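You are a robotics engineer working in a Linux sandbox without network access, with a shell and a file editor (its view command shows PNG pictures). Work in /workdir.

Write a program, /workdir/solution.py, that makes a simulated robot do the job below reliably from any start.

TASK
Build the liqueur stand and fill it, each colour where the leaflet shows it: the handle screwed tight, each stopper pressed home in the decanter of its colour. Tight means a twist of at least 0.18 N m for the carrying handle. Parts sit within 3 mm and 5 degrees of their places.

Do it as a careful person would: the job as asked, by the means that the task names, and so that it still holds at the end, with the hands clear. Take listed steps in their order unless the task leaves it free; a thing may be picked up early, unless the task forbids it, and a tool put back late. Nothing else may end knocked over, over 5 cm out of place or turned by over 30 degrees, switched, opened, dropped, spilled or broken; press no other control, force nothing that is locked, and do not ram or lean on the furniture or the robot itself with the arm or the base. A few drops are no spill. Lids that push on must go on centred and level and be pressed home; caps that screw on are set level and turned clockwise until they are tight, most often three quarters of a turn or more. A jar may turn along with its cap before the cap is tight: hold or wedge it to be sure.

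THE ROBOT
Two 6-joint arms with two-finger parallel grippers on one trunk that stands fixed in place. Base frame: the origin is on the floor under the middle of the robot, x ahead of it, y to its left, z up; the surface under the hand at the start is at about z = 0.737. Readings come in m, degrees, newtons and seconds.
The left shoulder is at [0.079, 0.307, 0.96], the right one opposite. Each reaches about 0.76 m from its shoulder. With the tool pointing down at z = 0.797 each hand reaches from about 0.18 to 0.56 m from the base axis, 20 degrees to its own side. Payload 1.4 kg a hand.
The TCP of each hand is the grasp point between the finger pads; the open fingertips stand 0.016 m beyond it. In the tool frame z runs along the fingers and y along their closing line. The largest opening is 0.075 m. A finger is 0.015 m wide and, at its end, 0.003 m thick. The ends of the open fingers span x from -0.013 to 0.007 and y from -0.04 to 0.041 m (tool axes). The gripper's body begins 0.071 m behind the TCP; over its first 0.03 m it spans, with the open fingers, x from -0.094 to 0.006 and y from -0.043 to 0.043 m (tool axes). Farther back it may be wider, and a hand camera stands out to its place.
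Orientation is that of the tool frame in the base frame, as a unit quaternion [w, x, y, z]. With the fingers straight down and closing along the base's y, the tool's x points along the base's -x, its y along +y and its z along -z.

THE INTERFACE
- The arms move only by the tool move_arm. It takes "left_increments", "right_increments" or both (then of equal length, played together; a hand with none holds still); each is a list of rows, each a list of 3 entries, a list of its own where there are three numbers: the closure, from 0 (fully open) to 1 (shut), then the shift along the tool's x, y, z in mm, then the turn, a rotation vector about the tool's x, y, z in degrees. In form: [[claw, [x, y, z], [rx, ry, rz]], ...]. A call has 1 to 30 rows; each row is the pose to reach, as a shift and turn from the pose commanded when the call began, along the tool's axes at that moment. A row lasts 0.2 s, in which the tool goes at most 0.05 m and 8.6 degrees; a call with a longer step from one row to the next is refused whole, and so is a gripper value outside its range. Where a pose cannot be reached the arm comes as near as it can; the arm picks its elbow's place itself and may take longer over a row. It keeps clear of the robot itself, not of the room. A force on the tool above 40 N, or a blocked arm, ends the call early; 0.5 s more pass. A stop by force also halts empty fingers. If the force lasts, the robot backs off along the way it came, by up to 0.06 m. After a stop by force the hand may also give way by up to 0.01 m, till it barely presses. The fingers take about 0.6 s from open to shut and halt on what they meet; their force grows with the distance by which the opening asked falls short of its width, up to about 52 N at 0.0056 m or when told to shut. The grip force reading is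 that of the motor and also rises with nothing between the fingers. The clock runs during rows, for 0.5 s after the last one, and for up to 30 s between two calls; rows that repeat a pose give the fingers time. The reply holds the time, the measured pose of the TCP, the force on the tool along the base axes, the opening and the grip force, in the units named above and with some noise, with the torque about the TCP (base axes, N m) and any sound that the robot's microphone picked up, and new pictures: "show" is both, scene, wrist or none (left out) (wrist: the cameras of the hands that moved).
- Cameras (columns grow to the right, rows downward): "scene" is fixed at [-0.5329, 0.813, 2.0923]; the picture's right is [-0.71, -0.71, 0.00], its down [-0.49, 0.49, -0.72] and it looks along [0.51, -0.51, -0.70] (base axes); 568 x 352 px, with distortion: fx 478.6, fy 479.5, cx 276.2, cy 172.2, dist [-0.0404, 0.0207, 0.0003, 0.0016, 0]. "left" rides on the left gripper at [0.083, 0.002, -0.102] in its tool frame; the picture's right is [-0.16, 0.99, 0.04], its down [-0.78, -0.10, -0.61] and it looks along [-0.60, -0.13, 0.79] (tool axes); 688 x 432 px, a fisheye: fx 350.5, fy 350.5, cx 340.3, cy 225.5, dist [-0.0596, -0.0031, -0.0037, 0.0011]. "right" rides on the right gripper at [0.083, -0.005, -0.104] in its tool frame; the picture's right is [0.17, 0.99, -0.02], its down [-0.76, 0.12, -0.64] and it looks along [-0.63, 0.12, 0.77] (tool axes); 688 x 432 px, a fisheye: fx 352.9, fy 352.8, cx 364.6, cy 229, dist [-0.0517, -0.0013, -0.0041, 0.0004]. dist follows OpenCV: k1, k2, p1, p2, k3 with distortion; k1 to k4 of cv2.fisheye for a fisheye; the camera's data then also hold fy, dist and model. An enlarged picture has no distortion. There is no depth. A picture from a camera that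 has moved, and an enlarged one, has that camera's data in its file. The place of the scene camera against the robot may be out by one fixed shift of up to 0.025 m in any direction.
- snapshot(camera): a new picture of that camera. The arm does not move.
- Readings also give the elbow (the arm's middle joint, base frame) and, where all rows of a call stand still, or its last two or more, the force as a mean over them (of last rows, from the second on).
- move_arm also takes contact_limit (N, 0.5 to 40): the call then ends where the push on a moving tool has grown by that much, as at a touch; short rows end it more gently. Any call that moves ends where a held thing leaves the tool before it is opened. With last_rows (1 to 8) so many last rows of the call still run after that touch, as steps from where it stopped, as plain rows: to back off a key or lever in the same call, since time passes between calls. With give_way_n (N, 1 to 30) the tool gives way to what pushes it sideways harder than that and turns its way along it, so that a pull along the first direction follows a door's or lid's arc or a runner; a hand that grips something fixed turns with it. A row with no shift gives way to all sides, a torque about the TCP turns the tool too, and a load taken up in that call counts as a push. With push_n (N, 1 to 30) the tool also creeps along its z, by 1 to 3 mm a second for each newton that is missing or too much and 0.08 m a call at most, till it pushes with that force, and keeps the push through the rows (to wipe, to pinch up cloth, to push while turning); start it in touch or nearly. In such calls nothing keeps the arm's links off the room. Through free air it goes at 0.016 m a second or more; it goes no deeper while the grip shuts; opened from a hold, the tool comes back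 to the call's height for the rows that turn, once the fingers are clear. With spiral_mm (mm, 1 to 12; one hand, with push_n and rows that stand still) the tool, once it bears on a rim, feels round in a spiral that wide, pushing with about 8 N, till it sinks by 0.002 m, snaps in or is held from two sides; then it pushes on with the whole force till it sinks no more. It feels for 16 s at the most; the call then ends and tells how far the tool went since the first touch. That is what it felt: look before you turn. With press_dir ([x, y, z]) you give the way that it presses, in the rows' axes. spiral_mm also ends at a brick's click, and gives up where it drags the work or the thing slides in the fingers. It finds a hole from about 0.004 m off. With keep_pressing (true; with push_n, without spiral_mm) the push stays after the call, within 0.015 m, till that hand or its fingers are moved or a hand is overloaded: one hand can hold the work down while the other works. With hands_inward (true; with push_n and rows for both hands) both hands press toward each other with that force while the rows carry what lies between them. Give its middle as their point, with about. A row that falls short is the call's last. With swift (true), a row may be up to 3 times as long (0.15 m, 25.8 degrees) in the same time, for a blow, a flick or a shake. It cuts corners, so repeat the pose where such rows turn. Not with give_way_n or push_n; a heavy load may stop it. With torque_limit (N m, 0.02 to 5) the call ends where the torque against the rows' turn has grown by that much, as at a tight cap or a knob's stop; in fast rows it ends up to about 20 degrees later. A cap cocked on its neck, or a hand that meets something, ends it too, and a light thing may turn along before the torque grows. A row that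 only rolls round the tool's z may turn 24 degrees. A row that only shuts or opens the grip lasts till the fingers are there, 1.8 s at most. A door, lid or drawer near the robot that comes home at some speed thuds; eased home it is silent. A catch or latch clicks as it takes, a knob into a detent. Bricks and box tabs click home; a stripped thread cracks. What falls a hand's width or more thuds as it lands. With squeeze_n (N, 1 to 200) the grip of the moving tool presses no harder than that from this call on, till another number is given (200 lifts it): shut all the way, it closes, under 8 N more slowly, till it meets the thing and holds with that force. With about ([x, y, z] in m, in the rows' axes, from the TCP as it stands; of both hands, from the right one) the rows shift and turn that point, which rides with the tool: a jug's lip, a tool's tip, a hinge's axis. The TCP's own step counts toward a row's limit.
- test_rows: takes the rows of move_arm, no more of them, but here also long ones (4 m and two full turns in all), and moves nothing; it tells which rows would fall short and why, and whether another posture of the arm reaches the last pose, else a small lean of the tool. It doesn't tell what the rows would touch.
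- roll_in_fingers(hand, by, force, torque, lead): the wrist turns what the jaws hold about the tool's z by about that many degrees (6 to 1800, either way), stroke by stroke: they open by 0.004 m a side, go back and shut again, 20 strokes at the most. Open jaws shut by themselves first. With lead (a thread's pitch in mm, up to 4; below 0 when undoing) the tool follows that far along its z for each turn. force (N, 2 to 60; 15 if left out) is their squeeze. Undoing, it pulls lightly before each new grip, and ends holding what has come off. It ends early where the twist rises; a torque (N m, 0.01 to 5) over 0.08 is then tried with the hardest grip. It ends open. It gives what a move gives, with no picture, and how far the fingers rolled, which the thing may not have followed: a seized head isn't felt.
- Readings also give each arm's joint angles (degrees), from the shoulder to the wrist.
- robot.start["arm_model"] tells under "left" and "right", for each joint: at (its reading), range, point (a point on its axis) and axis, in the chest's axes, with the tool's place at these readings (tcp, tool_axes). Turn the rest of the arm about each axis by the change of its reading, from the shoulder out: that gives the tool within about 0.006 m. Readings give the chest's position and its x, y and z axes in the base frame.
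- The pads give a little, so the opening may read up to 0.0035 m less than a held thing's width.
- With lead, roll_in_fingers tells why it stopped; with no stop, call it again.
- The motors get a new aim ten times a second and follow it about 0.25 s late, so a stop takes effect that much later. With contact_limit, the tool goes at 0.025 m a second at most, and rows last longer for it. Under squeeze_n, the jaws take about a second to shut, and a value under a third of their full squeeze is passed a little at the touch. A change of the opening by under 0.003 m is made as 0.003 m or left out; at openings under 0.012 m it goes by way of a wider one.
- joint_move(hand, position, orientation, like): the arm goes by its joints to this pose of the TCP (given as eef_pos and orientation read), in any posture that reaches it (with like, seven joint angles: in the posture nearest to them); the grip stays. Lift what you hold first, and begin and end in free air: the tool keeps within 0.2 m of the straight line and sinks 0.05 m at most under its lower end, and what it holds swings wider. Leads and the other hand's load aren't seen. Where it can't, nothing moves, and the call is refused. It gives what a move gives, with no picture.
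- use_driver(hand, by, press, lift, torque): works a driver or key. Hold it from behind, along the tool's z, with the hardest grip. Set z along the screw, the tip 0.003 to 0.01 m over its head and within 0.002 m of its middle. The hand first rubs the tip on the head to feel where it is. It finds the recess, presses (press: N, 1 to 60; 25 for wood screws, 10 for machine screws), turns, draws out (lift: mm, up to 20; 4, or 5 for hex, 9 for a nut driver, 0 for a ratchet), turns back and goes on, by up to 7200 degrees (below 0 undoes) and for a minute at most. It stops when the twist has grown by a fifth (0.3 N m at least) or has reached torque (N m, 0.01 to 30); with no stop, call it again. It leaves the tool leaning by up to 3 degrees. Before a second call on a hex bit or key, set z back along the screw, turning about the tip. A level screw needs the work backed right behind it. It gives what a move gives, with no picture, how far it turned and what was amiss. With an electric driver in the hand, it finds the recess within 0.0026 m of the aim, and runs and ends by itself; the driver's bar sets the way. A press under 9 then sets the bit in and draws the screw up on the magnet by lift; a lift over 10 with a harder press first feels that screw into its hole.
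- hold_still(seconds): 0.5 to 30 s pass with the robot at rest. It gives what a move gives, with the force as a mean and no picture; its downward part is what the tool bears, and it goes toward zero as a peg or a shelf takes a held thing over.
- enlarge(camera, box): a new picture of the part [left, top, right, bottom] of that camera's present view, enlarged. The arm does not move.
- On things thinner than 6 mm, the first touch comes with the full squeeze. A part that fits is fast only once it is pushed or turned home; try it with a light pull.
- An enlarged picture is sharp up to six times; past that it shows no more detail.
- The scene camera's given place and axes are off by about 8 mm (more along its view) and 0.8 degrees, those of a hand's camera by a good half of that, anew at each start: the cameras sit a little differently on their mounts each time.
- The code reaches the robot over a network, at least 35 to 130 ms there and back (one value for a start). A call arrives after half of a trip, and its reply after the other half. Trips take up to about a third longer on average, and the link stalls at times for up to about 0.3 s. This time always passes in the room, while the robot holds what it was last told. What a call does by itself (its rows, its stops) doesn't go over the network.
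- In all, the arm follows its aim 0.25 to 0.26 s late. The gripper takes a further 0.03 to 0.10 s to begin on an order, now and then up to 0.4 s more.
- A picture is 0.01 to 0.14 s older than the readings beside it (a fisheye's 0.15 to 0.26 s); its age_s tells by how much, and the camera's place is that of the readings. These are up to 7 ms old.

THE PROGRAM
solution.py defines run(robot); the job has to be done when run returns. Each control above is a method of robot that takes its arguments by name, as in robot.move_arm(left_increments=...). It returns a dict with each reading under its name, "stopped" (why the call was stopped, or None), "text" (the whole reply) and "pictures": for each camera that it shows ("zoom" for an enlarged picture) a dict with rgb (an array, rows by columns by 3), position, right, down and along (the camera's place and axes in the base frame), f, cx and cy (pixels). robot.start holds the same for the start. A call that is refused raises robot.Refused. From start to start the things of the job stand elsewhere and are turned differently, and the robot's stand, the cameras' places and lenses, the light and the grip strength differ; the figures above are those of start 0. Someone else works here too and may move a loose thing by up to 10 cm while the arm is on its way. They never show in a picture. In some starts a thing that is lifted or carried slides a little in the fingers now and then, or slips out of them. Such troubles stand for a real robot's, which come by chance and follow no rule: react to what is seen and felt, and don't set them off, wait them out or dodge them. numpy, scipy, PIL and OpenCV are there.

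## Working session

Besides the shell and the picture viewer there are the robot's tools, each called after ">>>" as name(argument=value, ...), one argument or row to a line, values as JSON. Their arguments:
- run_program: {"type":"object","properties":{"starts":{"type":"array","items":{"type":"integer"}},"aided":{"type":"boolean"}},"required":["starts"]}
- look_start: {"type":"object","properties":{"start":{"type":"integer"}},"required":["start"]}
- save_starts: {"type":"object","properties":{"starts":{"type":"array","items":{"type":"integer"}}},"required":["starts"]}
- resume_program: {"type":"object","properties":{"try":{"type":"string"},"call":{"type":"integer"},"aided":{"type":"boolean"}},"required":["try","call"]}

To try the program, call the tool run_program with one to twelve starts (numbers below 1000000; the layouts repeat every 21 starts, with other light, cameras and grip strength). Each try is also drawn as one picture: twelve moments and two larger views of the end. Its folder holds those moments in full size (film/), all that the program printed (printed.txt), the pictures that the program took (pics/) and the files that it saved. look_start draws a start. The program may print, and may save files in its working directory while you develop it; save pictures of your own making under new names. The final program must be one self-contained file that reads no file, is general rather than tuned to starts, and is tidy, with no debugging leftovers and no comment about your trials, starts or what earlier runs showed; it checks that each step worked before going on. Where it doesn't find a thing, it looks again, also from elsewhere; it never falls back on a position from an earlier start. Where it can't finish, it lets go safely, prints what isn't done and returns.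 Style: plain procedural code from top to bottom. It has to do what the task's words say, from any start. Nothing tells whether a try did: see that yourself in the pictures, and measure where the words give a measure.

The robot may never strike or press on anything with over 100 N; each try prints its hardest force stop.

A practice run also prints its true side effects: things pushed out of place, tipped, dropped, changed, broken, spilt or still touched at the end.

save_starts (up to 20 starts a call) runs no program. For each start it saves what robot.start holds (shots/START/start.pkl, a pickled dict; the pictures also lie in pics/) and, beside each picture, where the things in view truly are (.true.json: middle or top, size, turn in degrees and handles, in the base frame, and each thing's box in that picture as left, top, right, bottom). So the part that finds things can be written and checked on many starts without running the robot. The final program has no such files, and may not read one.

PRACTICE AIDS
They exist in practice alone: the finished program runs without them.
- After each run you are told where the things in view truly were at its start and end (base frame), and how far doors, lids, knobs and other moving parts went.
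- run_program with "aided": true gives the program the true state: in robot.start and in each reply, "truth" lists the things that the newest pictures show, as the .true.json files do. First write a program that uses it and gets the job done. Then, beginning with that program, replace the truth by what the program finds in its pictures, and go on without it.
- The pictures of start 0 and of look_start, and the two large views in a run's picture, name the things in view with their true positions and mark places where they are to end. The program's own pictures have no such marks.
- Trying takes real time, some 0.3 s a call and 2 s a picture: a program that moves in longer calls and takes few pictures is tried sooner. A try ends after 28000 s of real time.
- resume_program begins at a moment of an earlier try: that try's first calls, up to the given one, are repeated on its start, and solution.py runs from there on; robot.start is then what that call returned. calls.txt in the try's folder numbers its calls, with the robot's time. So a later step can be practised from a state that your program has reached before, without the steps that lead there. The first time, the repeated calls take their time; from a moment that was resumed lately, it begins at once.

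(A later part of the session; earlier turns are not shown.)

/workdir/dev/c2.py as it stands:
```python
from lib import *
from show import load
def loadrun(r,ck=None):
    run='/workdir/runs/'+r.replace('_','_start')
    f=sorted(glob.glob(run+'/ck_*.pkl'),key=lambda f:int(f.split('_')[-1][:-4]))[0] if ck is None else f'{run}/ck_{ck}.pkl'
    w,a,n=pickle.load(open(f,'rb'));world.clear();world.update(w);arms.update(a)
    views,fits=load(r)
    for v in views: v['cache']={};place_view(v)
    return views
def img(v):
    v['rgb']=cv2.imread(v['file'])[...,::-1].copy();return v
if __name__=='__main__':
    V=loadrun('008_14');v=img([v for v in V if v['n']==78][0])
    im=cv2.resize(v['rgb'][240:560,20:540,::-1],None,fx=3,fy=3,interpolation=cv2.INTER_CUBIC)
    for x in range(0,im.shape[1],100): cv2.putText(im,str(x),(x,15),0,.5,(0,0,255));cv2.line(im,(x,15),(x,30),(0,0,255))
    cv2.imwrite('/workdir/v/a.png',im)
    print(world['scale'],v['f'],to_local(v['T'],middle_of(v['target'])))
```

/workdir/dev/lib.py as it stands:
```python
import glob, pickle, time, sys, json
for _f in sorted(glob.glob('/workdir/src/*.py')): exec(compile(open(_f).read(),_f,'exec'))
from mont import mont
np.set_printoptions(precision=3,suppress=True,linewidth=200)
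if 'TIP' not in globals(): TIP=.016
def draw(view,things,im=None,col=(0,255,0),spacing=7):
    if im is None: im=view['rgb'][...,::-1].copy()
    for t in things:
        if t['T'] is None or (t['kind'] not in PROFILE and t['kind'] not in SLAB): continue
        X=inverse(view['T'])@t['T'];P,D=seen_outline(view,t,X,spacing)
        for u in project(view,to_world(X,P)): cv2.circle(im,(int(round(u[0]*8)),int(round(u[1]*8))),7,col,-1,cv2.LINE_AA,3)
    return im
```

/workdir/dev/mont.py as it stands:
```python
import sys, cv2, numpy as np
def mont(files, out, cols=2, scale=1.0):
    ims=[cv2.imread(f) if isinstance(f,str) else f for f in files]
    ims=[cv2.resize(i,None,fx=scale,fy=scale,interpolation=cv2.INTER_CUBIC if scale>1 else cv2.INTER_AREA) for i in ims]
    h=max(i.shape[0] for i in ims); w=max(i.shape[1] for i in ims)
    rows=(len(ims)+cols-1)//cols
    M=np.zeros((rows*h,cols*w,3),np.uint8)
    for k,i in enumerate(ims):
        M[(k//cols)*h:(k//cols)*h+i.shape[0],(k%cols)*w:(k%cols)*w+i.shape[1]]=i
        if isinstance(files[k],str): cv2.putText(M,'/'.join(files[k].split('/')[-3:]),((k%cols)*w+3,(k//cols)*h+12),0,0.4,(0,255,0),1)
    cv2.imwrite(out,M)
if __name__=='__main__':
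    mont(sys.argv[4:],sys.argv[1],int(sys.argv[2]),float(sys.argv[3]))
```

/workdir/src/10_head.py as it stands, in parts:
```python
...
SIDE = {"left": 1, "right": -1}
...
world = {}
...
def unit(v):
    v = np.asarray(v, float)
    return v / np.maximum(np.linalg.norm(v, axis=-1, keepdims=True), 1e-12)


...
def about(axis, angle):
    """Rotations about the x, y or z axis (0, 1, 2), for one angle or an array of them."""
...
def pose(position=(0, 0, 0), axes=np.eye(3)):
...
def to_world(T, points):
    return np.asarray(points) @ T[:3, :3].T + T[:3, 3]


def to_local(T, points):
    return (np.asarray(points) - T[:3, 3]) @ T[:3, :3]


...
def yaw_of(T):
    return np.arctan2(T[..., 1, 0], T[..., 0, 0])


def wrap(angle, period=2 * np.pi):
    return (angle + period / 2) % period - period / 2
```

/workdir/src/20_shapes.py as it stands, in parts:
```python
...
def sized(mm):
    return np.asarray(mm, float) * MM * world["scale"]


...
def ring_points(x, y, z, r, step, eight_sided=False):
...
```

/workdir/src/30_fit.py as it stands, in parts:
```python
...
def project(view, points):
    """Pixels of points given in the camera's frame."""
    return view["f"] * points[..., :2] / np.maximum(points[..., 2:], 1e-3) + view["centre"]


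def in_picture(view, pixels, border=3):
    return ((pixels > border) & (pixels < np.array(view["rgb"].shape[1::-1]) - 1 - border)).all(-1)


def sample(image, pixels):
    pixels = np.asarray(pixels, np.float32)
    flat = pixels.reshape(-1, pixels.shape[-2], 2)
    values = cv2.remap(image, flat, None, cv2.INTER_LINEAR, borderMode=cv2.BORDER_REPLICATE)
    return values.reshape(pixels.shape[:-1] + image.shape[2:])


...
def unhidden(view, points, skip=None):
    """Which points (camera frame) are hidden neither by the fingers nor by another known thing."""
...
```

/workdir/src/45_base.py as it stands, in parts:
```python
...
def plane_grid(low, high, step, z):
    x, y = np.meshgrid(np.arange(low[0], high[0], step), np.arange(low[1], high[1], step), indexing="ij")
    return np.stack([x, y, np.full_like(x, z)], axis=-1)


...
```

View /workdir/start0/pics/000_scene.png

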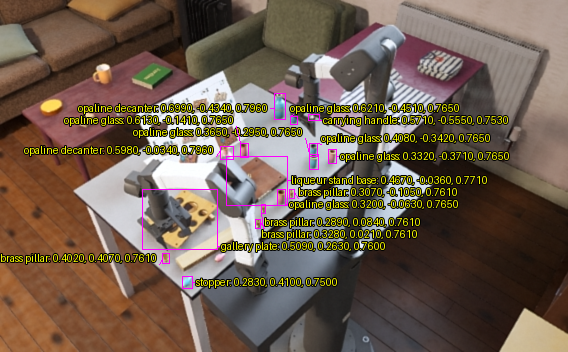

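```bash
cd /workdir/dev && cat x2.py x3.py | head -70; python3 show.py a 4 0.5 '008_14:by=="survey_pic"' '008_4:by=="survey_pic"'
```

```text
def main(robot):
    wake_up(robot);DEV['fitlog']=0
    world['things']=[{'kind':'unknown','T':pose(),'rough':True,'box':[(.2,-.9,0),(1,.9,TABLE_HEIGHT+.13)]},{'kind':'unknown','T':pose(),'rough':True,'box':[(.7,-.9,0),(1,.9,TABLE_HEIGHT+.3)]}]
    base,hand=find_base()
    for h in (hand,OTHER[hand]):
        calibrate(h,base)
        for x,y in((.36,.15),(.64,.15),(.64,.5),(.36,.5)):
            p=np.array([x,y*SIDE[h],world['table']])
            if go_and_see(h,p,.2,.45): survey_pic(h,p)
        p=np.array([base['T'][0,3]+.27,base['T'][1,3],world['table']+.08])
        if go_and_see(h,p,.2,.55): leaflet_pic(h,p)
    print([round(float(x),1) for x in np.sort(adjust_arms())[-4:]],len(world['sightings']))
    base['mounted']=True
    wall=dict(world['things'][1],box=[(base['T'][0,3]+.15,-.9,0),(1,.9,TABLE_HEIGHT+.3)])
    world['things']=[base,wall]+truth_things(robot.start['truth'],base)
    checkpoint('calibrated')
    for kind in('pillar','stopper','glass','decanter','handle','plate'):
        L=[t for t in world['things'] if t['kind']==kind]
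        if not L: continue
        th=min(L,key=lambda t:abs(t['T'][0,3]-.48)+upright(t));h='left' if th['T'][1,3]>0 else 'right';park(OTHER[h]);un=[];P=middle_of(th)
        for steep in(-1,0,1.5):
            if go_and_see(h,P,height_of(kind)/2 if kind!='plate' else .1,.2 if kind!='plate' else .3,steep,un):
                v=geo_pic(h,th);un.append(unit(v['T'][:3,3]-P));DEV['views'][-1]['target']=bare(th)
def survey_pic(h,p): return look(h,p,.3)
def leaflet_pic(h,p): return look(h,p,.35)
def geo_pic(h,th): return look_at(h,th,.008)
def main(robot):
    wake_up(robot);rng=np.random.default_rng(1);D=[]
    def P(h): return arms[h]['read'][:3,3].copy()
    def mv(h,d,n,hold,tag,**k):
        R=arms[h]['read'][:3,:3];p=P(h);l=R.T@d/MM
        rows=[[0,(l*min(1,(i+1)/n)).tolist(),[0,0,0]] for i in range(n+hold)]
        q=arms[h]['q'];r=robot.move_arm(**{h+'_increments':rows},**k);take_readings(r)
        log(tag,n,hold,'cmd',d*1000,'went',(P(h)-p)*1000,'err',(P(h)-p-d)*1000,'F',arms[h]['force']);D.append((tag,h,n,hold,d,P(h)-p))
    def wait(h,s):
        p=P(h);take_readings(robot.hold_still(seconds=s));log('   wait',s,(P(h)-p)*1000,'F',arms[h]['force'])
    for h,p,tilt in(('right',(.5,-.15,.93),15),('left',(.55,.1,.93),40)):
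        T=pose(p,about(1,np.pi-tilt*DEG));play(h,paced(np.linspace(arms[h]['q'],joints_for(h,T),40),1))
        for _ in range(4): wait(h,.5)
        for _ in range(3): mv(h,np.zeros(3),1,0,'zero')
        for s in(1,1,1,-1,-1,-1,1,-1,1,-1): mv(h,np.array([s*MM,0,0]),1,1,'x1')
        for _ in range(3): wait(h,1)
        for hold in(0,2,6,14):
            for i in range(4):
                d=unit(rng.normal(size=3))*.025
                for s in(1,-1): mv(h,d*s,3,hold,'big')
        for n,hold in((1,0),(2,1),(6,0),(2,10)):
            for i in range(8): mv(h,unit(rng.normal(size=3))*.0015,n,hold,'small')
        for n in(8,20):
            for i in range(3):
                for s in(1,-1): mv(h,UP*.025*s,n,0,'slow')
        for i in range(3):
            for s in(1,-1): mv(h,UP*.025*s,3,0,'contact',contact_limit=8)
        park(h)
    import collections;G=collections.defaultdict(list)
    for tag,h,n,hold,d,w in D: G[tag,h,n,hold].append((length(w-d),(w-d)@unit(d)))
    for k,v in G.items(): print(k,(np.sqrt(np.mean(np.array(v)[:,0]**2))*1000).round(2),(np.mean(np.array(v)[:,1])*1000).round(2))
16
```

View /workdir/v/a.png

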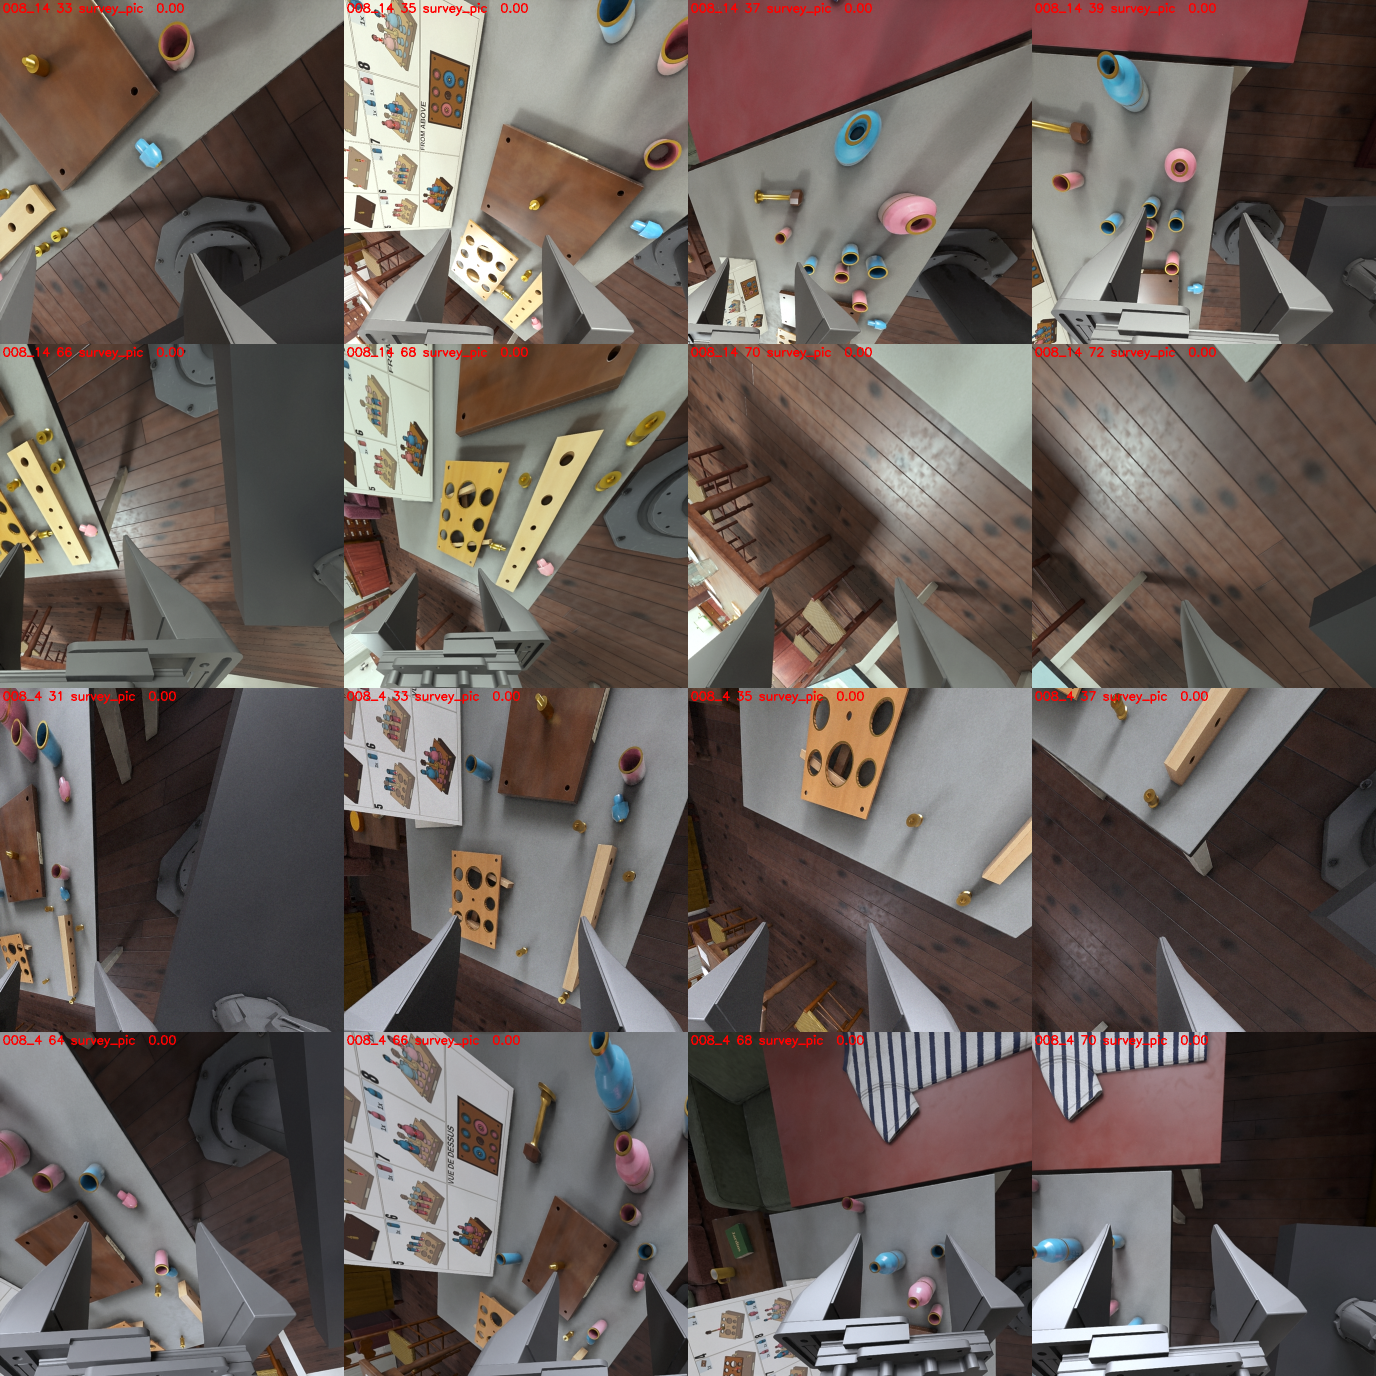

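```bash
cd /workdir/dev && python3 show.py a 4 0.5 '008_14:by=="leaflet_pic"' '008_4:by=="leaflet_pic"' '008_1:by=="leaflet_pic"' '008_7:by=="leaflet_pic"' '008_11:by=="leaflet_pic"' '008_16:by=="leaflet_pic"' '008_17:by=="leaflet_pic"' '008_19:by=="leaflet_pic"'; cat layout.py; ls ../runs/008_start14 ../runs/008_start14/pics | head -30; cat ../runs/008_start14/pics/*33*json | head -50
```

```text
16
import json, numpy as np, cv2
from mont import mont
ims=[]
for s in range(21):
    T={}
    for c in ['scene','left','right']:
        for t in json.load(open(f'shots/{s}/pics/000_{c}.true.json'))['things']:
            T[(t['name'],tuple(t['centre']))]=t
    im=np.full((300,520,3),255,np.uint8)
    P=lambda x,y:(int(260-y*350),int(300-x*350))
    from collections import Counter
    print(s,dict(Counter(k[0] for k in T)))
    for (n,c),t in T.items():
        if n in('liqueur stand base','gallery plate','carrying handle','stopper','opaline decanter') or t['tilt']!=0: print('   ',n,c,t['size'],t['yaw'],t['tilt'],t['foot_top_z'])
        if n in('liqueur stand base','gallery plate'):
            a=np.radians(t['yaw']);u=np.array([np.cos(a),np.sin(a)]);v=np.array([-u[1],u[0]])
            pts=[P(*(np.array(c[:2])+i*u*t['size'][0]/2+j*v*t['size'][1]/2)) for i,j in[(1,1),(1,-1),(-1,-1),(-1,1)]]
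            cv2.polylines(im,[np.array(pts)],True,(0,60,120) if 'base' in n else (0,180,220),2)
        else:
            col={'brass pillar':(0,180,220),'opaline glass':(255,0,0),'opaline decanter':(255,0,255),'stopper':(0,0,255),'carrying handle':(0,150,0)}.get(n,(0,0,0))
            cv2.circle(im,P(*c[:2]),max(2,int(t['size'][0]*175)),col,-1)
    for y in(.3,-.3): cv2.circle(im,P(.06,y),4,(0,0,0),-1); cv2.circle(im,P(.06,y),int(.5*350),(200,200,200),1)
    cv2.putText(im,str(s),(5,20),0,.6,(0,0,0),1); cv2.rectangle(im,(0,0),(519,299),(0,0,0))
    ims.append(im)
mont(ims,'v/layout.png',4)
../runs/008_start14:
calls.txt
ck_74.pkl
film
film.png
fits.pkl
log.txt
pics
printed.txt
solution.py

../runs/008_start14/pics:
000_left.json
000_left.png
000_right.json
000_right.png
000_scene.json
000_scene.png
004_zoom.json
004_zoom.png
008_zoom.json
008_zoom.png
010_zoom.json
010_zoom.png
011_zoom.json
011_zoom.png
016_zoom.json
016_zoom.png
018_zoom.json
018_zoom.png
{"position": [0.3027, -0.2051, 1.0792], "right": [-0.2921, -0.8293, -0.4764], "down": [-0.8821, 0.426, -0.2008], "along": [0.3694, 0.3616, -0.856], "f": 702.5, "cx": 279.2, "cy": 594.5, "age_s": 0.2}
```

View /workdir/v/a.png

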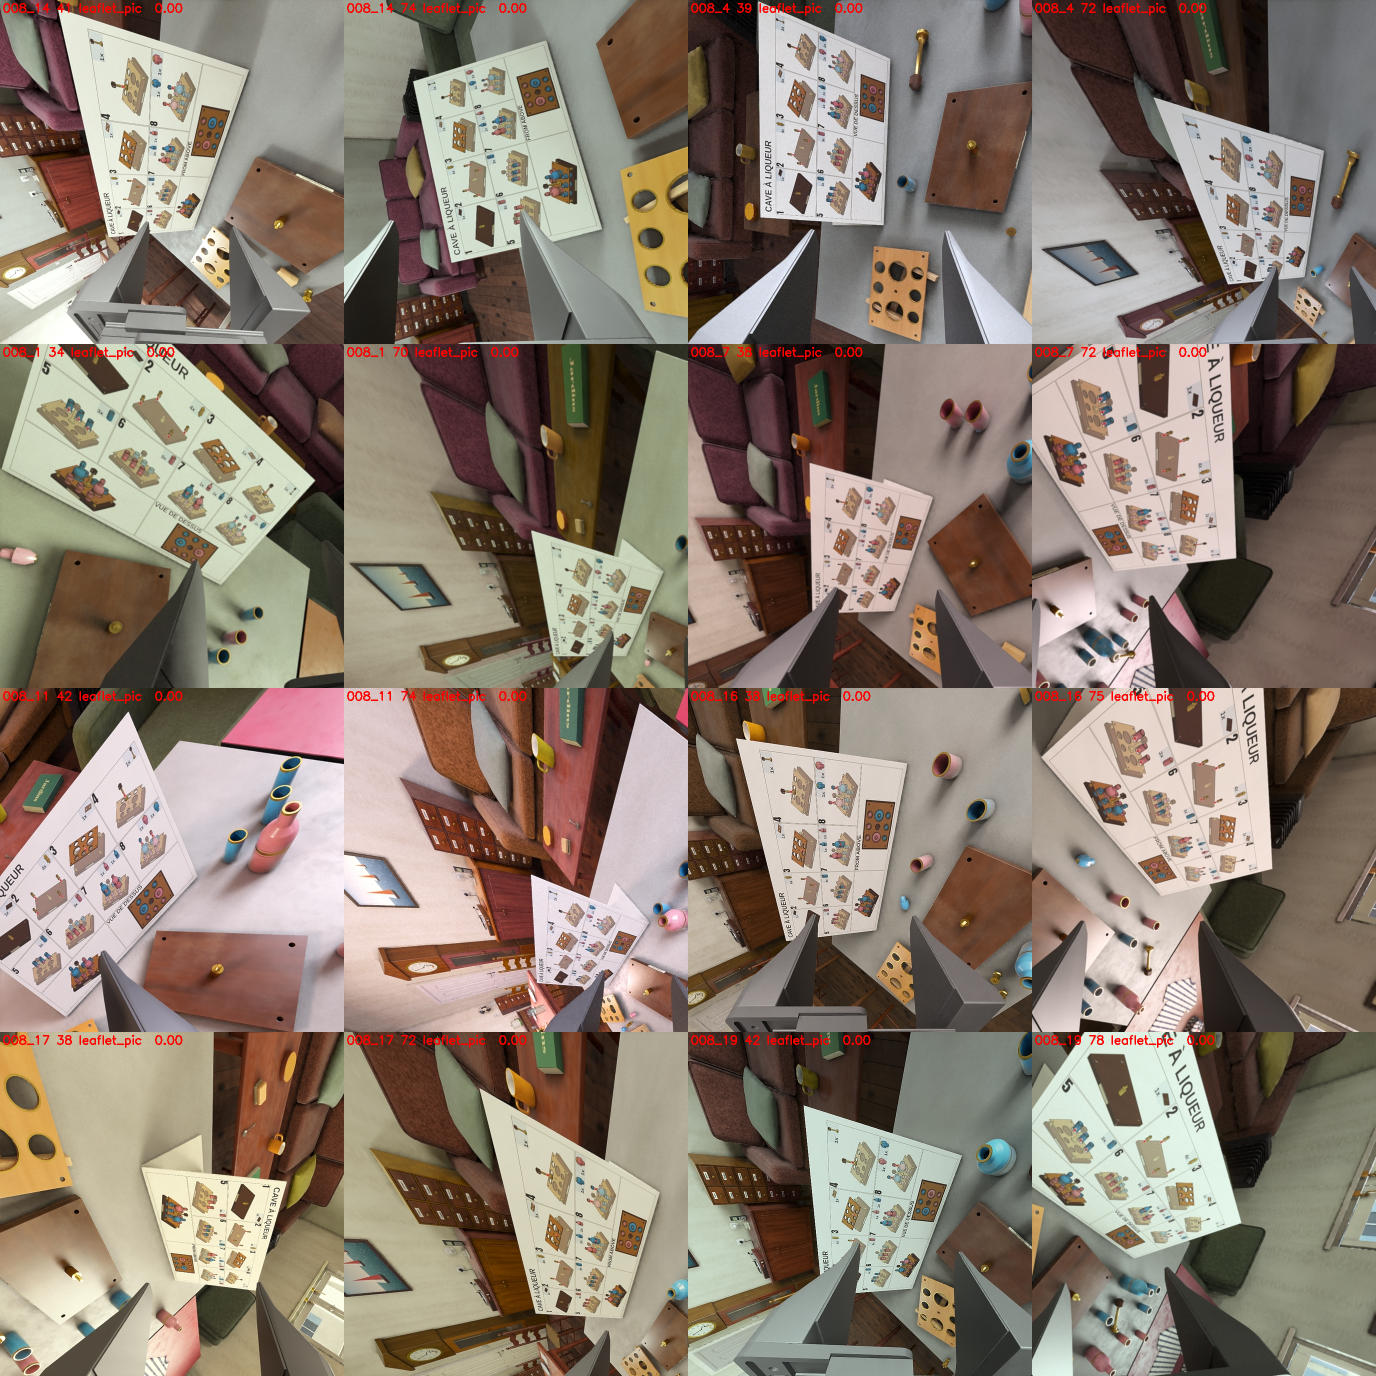

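```bash
cd /workdir/dev && cat > d1.py <<'E'
from c2 import *
from scipy.optimize import least_squares
# montage coords: TL,TR,BR,BL
D={'008_14':{41:(0,0,[(110,238),(62,28),(249,68),(191,231)]),74:(344,0,[(452,263),(413,82),(558,37),(601,229)])},
'008_4':{39:(688,0,[(760,218),None,(890,58),(885,225)]),72:(1032,0,[(1227,284),(1155,99),(1324,154),(1304,276)])},
'008_1':{34:(0,344,[None,(315,481),(219,584),(2,468)]),70:(344,344,[(553,657),(531,532),(663,568),(632,655)])},
'008_7':{38:(688,344,[(812,612),(810,463),(925,496),(895,611)]),72:(1032,344,[None,(1236,558),(1119,571),None])},
'008_11':{42:(0,688,[None,(128,712),(199,884),None]),74:(344,688,[(534,985),(531,876),(648,923),(604,987)])},
'008_16':{38:(688,688,[(787,941),(736,738),(908,764),(880,930)]),75:(1032,688,[None,(1272,869),(1161,894),(1041,758)])},
'008_17':{38:(0,1032,[(287,1180),(262,1291),(176,1283),(141,1166)]),72:(344,1032,[(535,1317),(479,1089),(659,1191),(622,1318)])},
'008_19':{42:(688,1032,[(826,1290),(805,1106),(962,1155),(918,1277)]),78:(1032,1032,[None,(1240,1224),(1139,1258),None])}}
ims=[];out={}
for r,d in D.items():
    V={v['n']:v for v in loadrun(r)}
    def Tof(x): return pose([x[0],x[1],world['table']+x[2]],about(2,x[3]-np.pi/2)@about(0,x[4]))
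    def res(x):
        P=to_world(Tof(x),[(-x[5]/2,x[6],0),(x[5]/2,x[6],0),(x[5]/2,0,0),(-x[5]/2,0,0)]);o=[]
        for n,(ox,oy,c) in d.items():
            for p,u in zip(P,c):
                if u: o+=list(project(V[n],to_local(V[n]['T'],p))-(np.array(u)-[ox,oy])*2-.5)
        return o
    s=least_squares(res,[.75,0,0,0,1,.38,.3]);x=s.x;b=world['things'][0]['T']
    print(r,x[:3]*1000,np.degrees(x[3:5]),x[5:]*1000,np.abs(s.fun).max().round(1),round(world['scale'],3),b[:2,3])
    out[r]=(Tof(x),x)
    v=img(V[list(d)[0]]);gx,gy=np.meshgrid(np.linspace(-.55,.55,660)*x[5],np.linspace(1.05,-.05,550)*x[6])
    ims.append(sample(v['rgb'],project(v,to_local(v['T'],to_world(Tof(x),np.stack([gx,gy,0*gx],-1)))))[...,::-1].copy())
mont(ims,'/workdir/v/a.png',4,.6);pickle.dump(out,open('/tmp/leaf.pkl','wb'))
E
python3 d1.py; grep -h -B1 -A12 leaflet ../runs/009_start0/*.txt | head -20
```

```text
008_14 [ 763.598 -165.328    3.699] [-4.5   59.651] [433.638 315.716] 20.8 1.056 [ 0.543 -0.16 ]
008_4 [819.212 -74.653   3.526] [ 7.503 59.658] [429.438 309.935] 3.4 0.974 [ 0.588 -0.051]
008_1 [758.706 126.281 -18.661] [ 6.952 63.866] [457.166 331.838] 9.6 1.031 [0.576 0.052]
008_7 [756.925 -31.352  19.92 ] [-0.158 59.888] [414.162 288.311] 5.2 1.025 [ 0.558 -0.136]
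008_11 [645.933 427.777  -8.11 ] [ 3.753 60.137] [473.072 327.291] 5.4 0.998 [0.477 0.334]
008_16 [821.38  -55.635 -10.534] [10.446 61.257] [454.595 331.14 ] 5.2 1.026 [ 0.555 -0.075]
008_17 [863.346 -90.415   9.209] [-1.291 59.739] [422.331 296.383] 12.1 0.938 [0.639 0.028]
008_19 [727.673 -62.806   8.38 ] [12.338 61.576] [396.099 316.013] 5.6 1.036 [ 0.548 -0.09 ]
```

View /workdir/v/a.png

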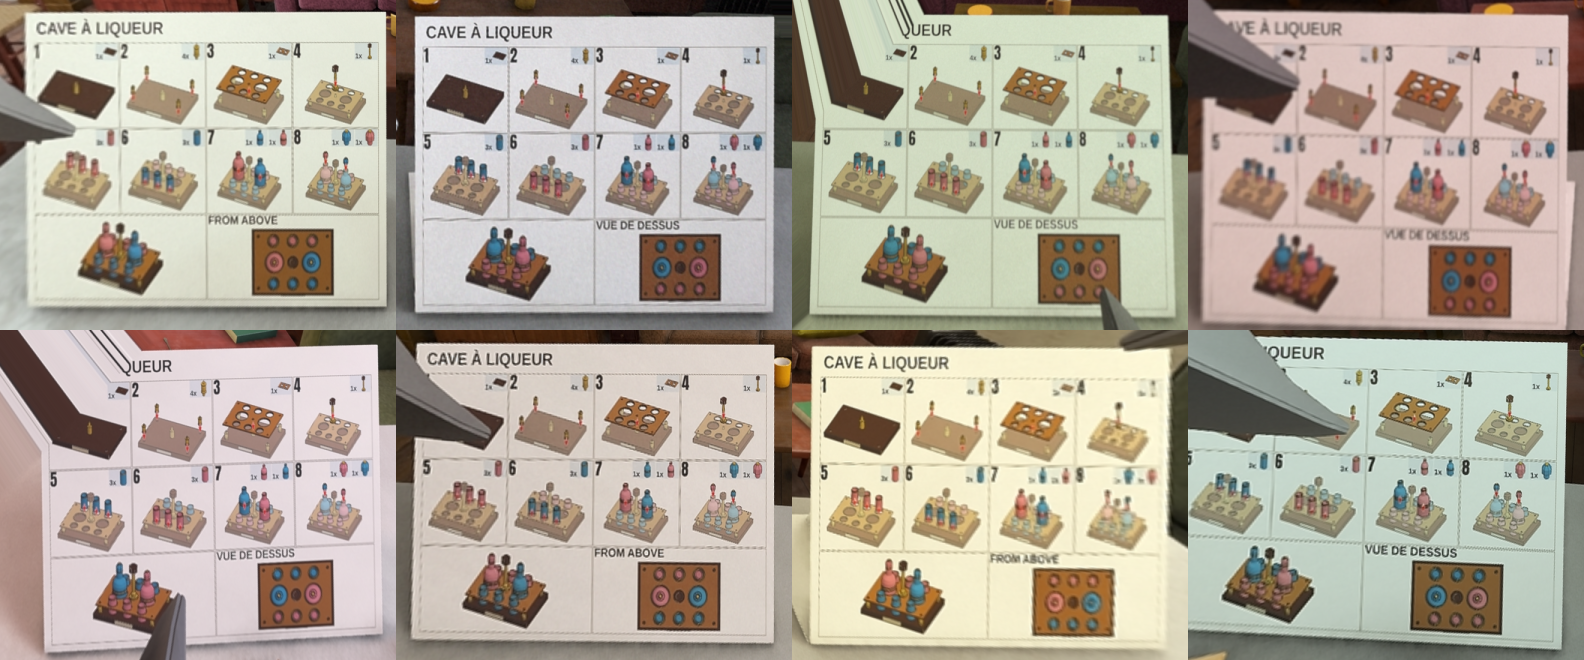

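```bash
cd /workdir/dev && cat > d2.py <<'E'
from c2 import *
ims=[];lab=[]
for r in '008_14 008_4 008_1 008_7 008_11 008_16 008_17 008_19'.split():
    V=loadrun(r);b=world['things'][0]
    G=plane_grid((.18,-.72),(.9,.85),.002,world['table']+.02)[::-1,::-1];best=np.zeros(G.shape[:2]);M=np.zeros(G.shape,np.uint8)
    for v in V:
        if v['by'] not in('survey_pic','find_base'): continue
        img(v);L=to_local(v['T'],G);px=project(v,L);s=v['T'][:3,3]-G
        th=world['things'];world['things']=[]
        w=in_picture(v,px)*(L[...,2]>0)*unit(s)[...,2]*cv2.resize(unhidden(v,L[::5,::5].reshape(-1,3)).reshape(L[::5,::5].shape[:2]).astype(np.uint8),G.shape[1::-1]);world['things']=th
        M[w>best]=sample(v['rgb'],px)[w>best];best=np.maximum(best,w)
    M=M[...,::-1].copy();cv2.putText(M,r+' %.3f'%world['scale'],(5,20),0,.7,(0,0,255),2);ims.append(M)
    row=[]
    for side in(-1,1):
        x,z=np.meshgrid(np.arange(-125,125,.5),np.arange(30,-8,-.5));P=to_world(b['T'],sized(np.stack([x,0*x+side*86.8,z],-1)))
        c=[v for v in V if in_picture(img(v),project(v,to_local(v['T'],P[40,[150,350]]))).all()]
        v=max(c,key=lambda v:unit(to_local(b['T'],v['T'][:3,3])-[0,side*.087,0])[1]*side);f=unit(to_local(b['T'],v['T'][:3,3])-[0,side*.087,0])[1]*side
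        im=sample(v['rgb'],project(v,to_local(v['T'],P)))[...,::-1].copy();cv2.putText(im,'%.2f yaw %d'%(f,np.degrees(yaw_of(b['T']))),(5,20),0,.6,(0,0,255),2);lab.append(im)
mont(ims,'/workdir/v/a.png',2,1);mont(lab,'/workdir/v/b.png',2,1)
E
python3 d2.py
```

```text
(no output)
```

View /workdir/v/a.png

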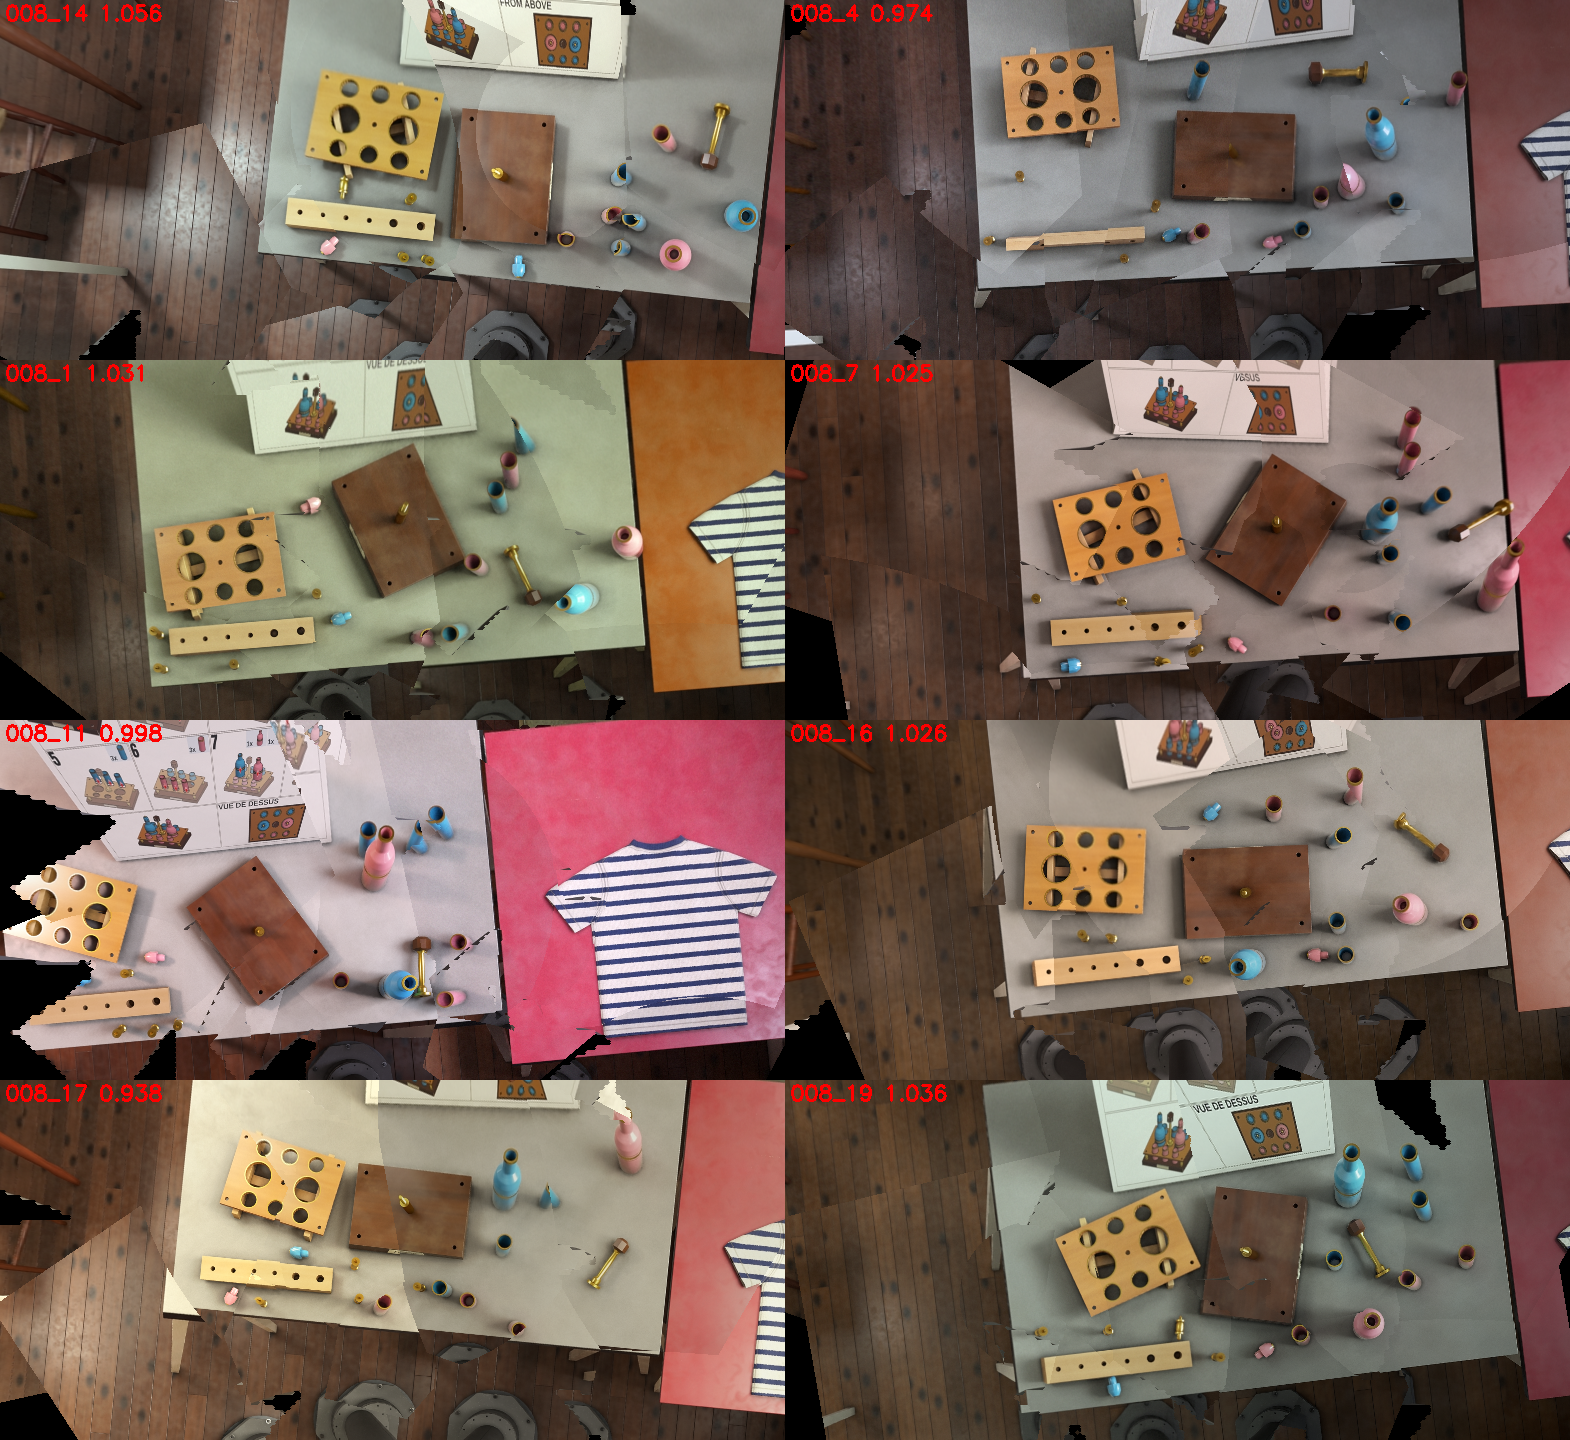

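View /workdir/v/b.png

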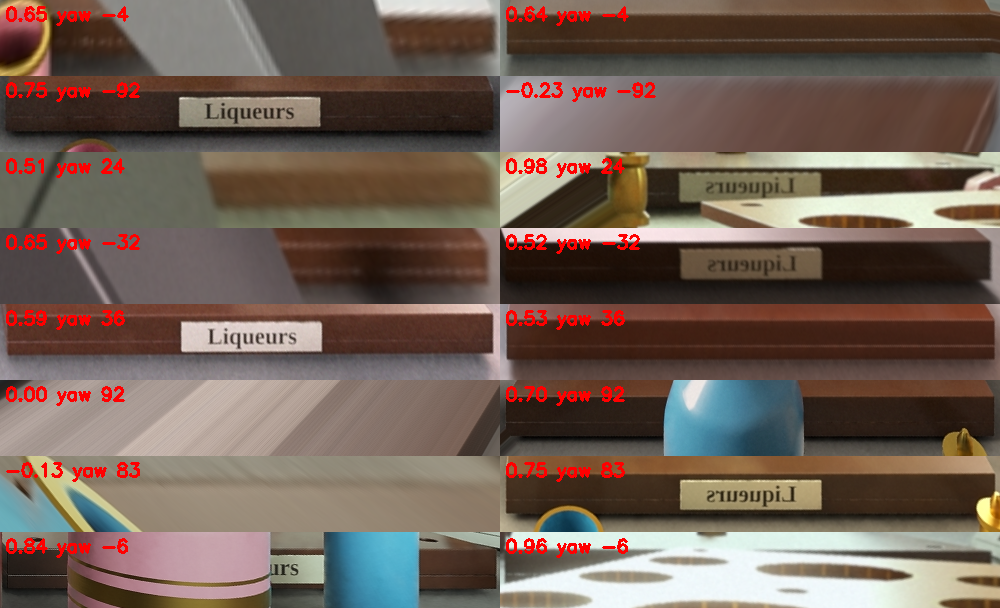

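```bash
cd /workdir/dev && cat > d3.py <<'E'
from c2 import *
def white_of(V,hand):
    b=world['things'][0];ring=to_world(b['T'],ring_points(0,0,0,.19,.02)[:,:3]);C=[]
    for v in V:
        if v['hand']==hand and v['by']=='look_at' and 'target' not in v:
            img(v);px=project(v,to_local(v['T'],ring));C+=list(sample(v['rgb'],px)[in_picture(v,px)])
    C=np.array(C)+1.;return np.median(C/C.mean(1,keepdims=True),0)
if __name__=='__main__':
  ims=[]
  for r in '008_14 008_4 008_1 008_7 008_11 008_16 008_17 008_19'.split():
    V=loadrun(r);W={h:white_of(V,h) for h in SIDE};print(r,W)
    S=[v for v in V if v['by']=='survey_pic']
    for v in (S[1],S[5]):
        img(v);h,s,val=cv2.split(cv2.cvtColor(cv2.GaussianBlur(v['rgb'].astype(np.float32),(0,0),1)/W[v['hand']].astype(np.float32),cv2.COLOR_RGB2HSV))
        L=np.zeros(h.shape+(3,),np.uint8)
        L[(np.abs(wrap(h-345,360))<22)&(s>.2)]=(200,100,255);L[(np.abs(h-200)<25)&(s>.25)]=(255,150,0);L[(np.abs(h-43)<18)&(s>.25)]=(0,140,170);L[(np.abs(h-43)<18)&(s>.5)]=(0,230,255);L[val<25]=0
        ims+=[v['rgb'][...,::-1],L]
  mont(ims,'/workdir/v/a.png',8,.33)
E
python3 d3.py
```

```text
008_14 {'left': array([0.988, 1.037, 0.974]), 'right': array([1.014, 1.02 , 0.966])}
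008_4 {'left': array([0.988, 0.997, 1.015]), 'right': array([0.983, 1.002, 1.016])}
008_1 {'left': array([1.034, 1.077, 0.886]), 'right': array([1.038, 1.09 , 0.871])}
008_7 {'left': array([1.07 , 0.981, 0.948]), 'right': array([1.104, 0.972, 0.924])}
008_11 {'left': array([1.052, 0.971, 0.978]), 'right': array([1.061, 0.963, 0.976])}
008_16 {'left': array([1.071, 0.998, 0.931]), 'right': array([1.059, 1.008, 0.933])}
008_17 {'left': array([1.083, 1.034, 0.881]), 'right': array([1.073, 1.028, 0.897])}
008_19 {'left': array([1.003, 1.043, 0.953]), 'right': array([1.004, 1.045, 0.951])}
```

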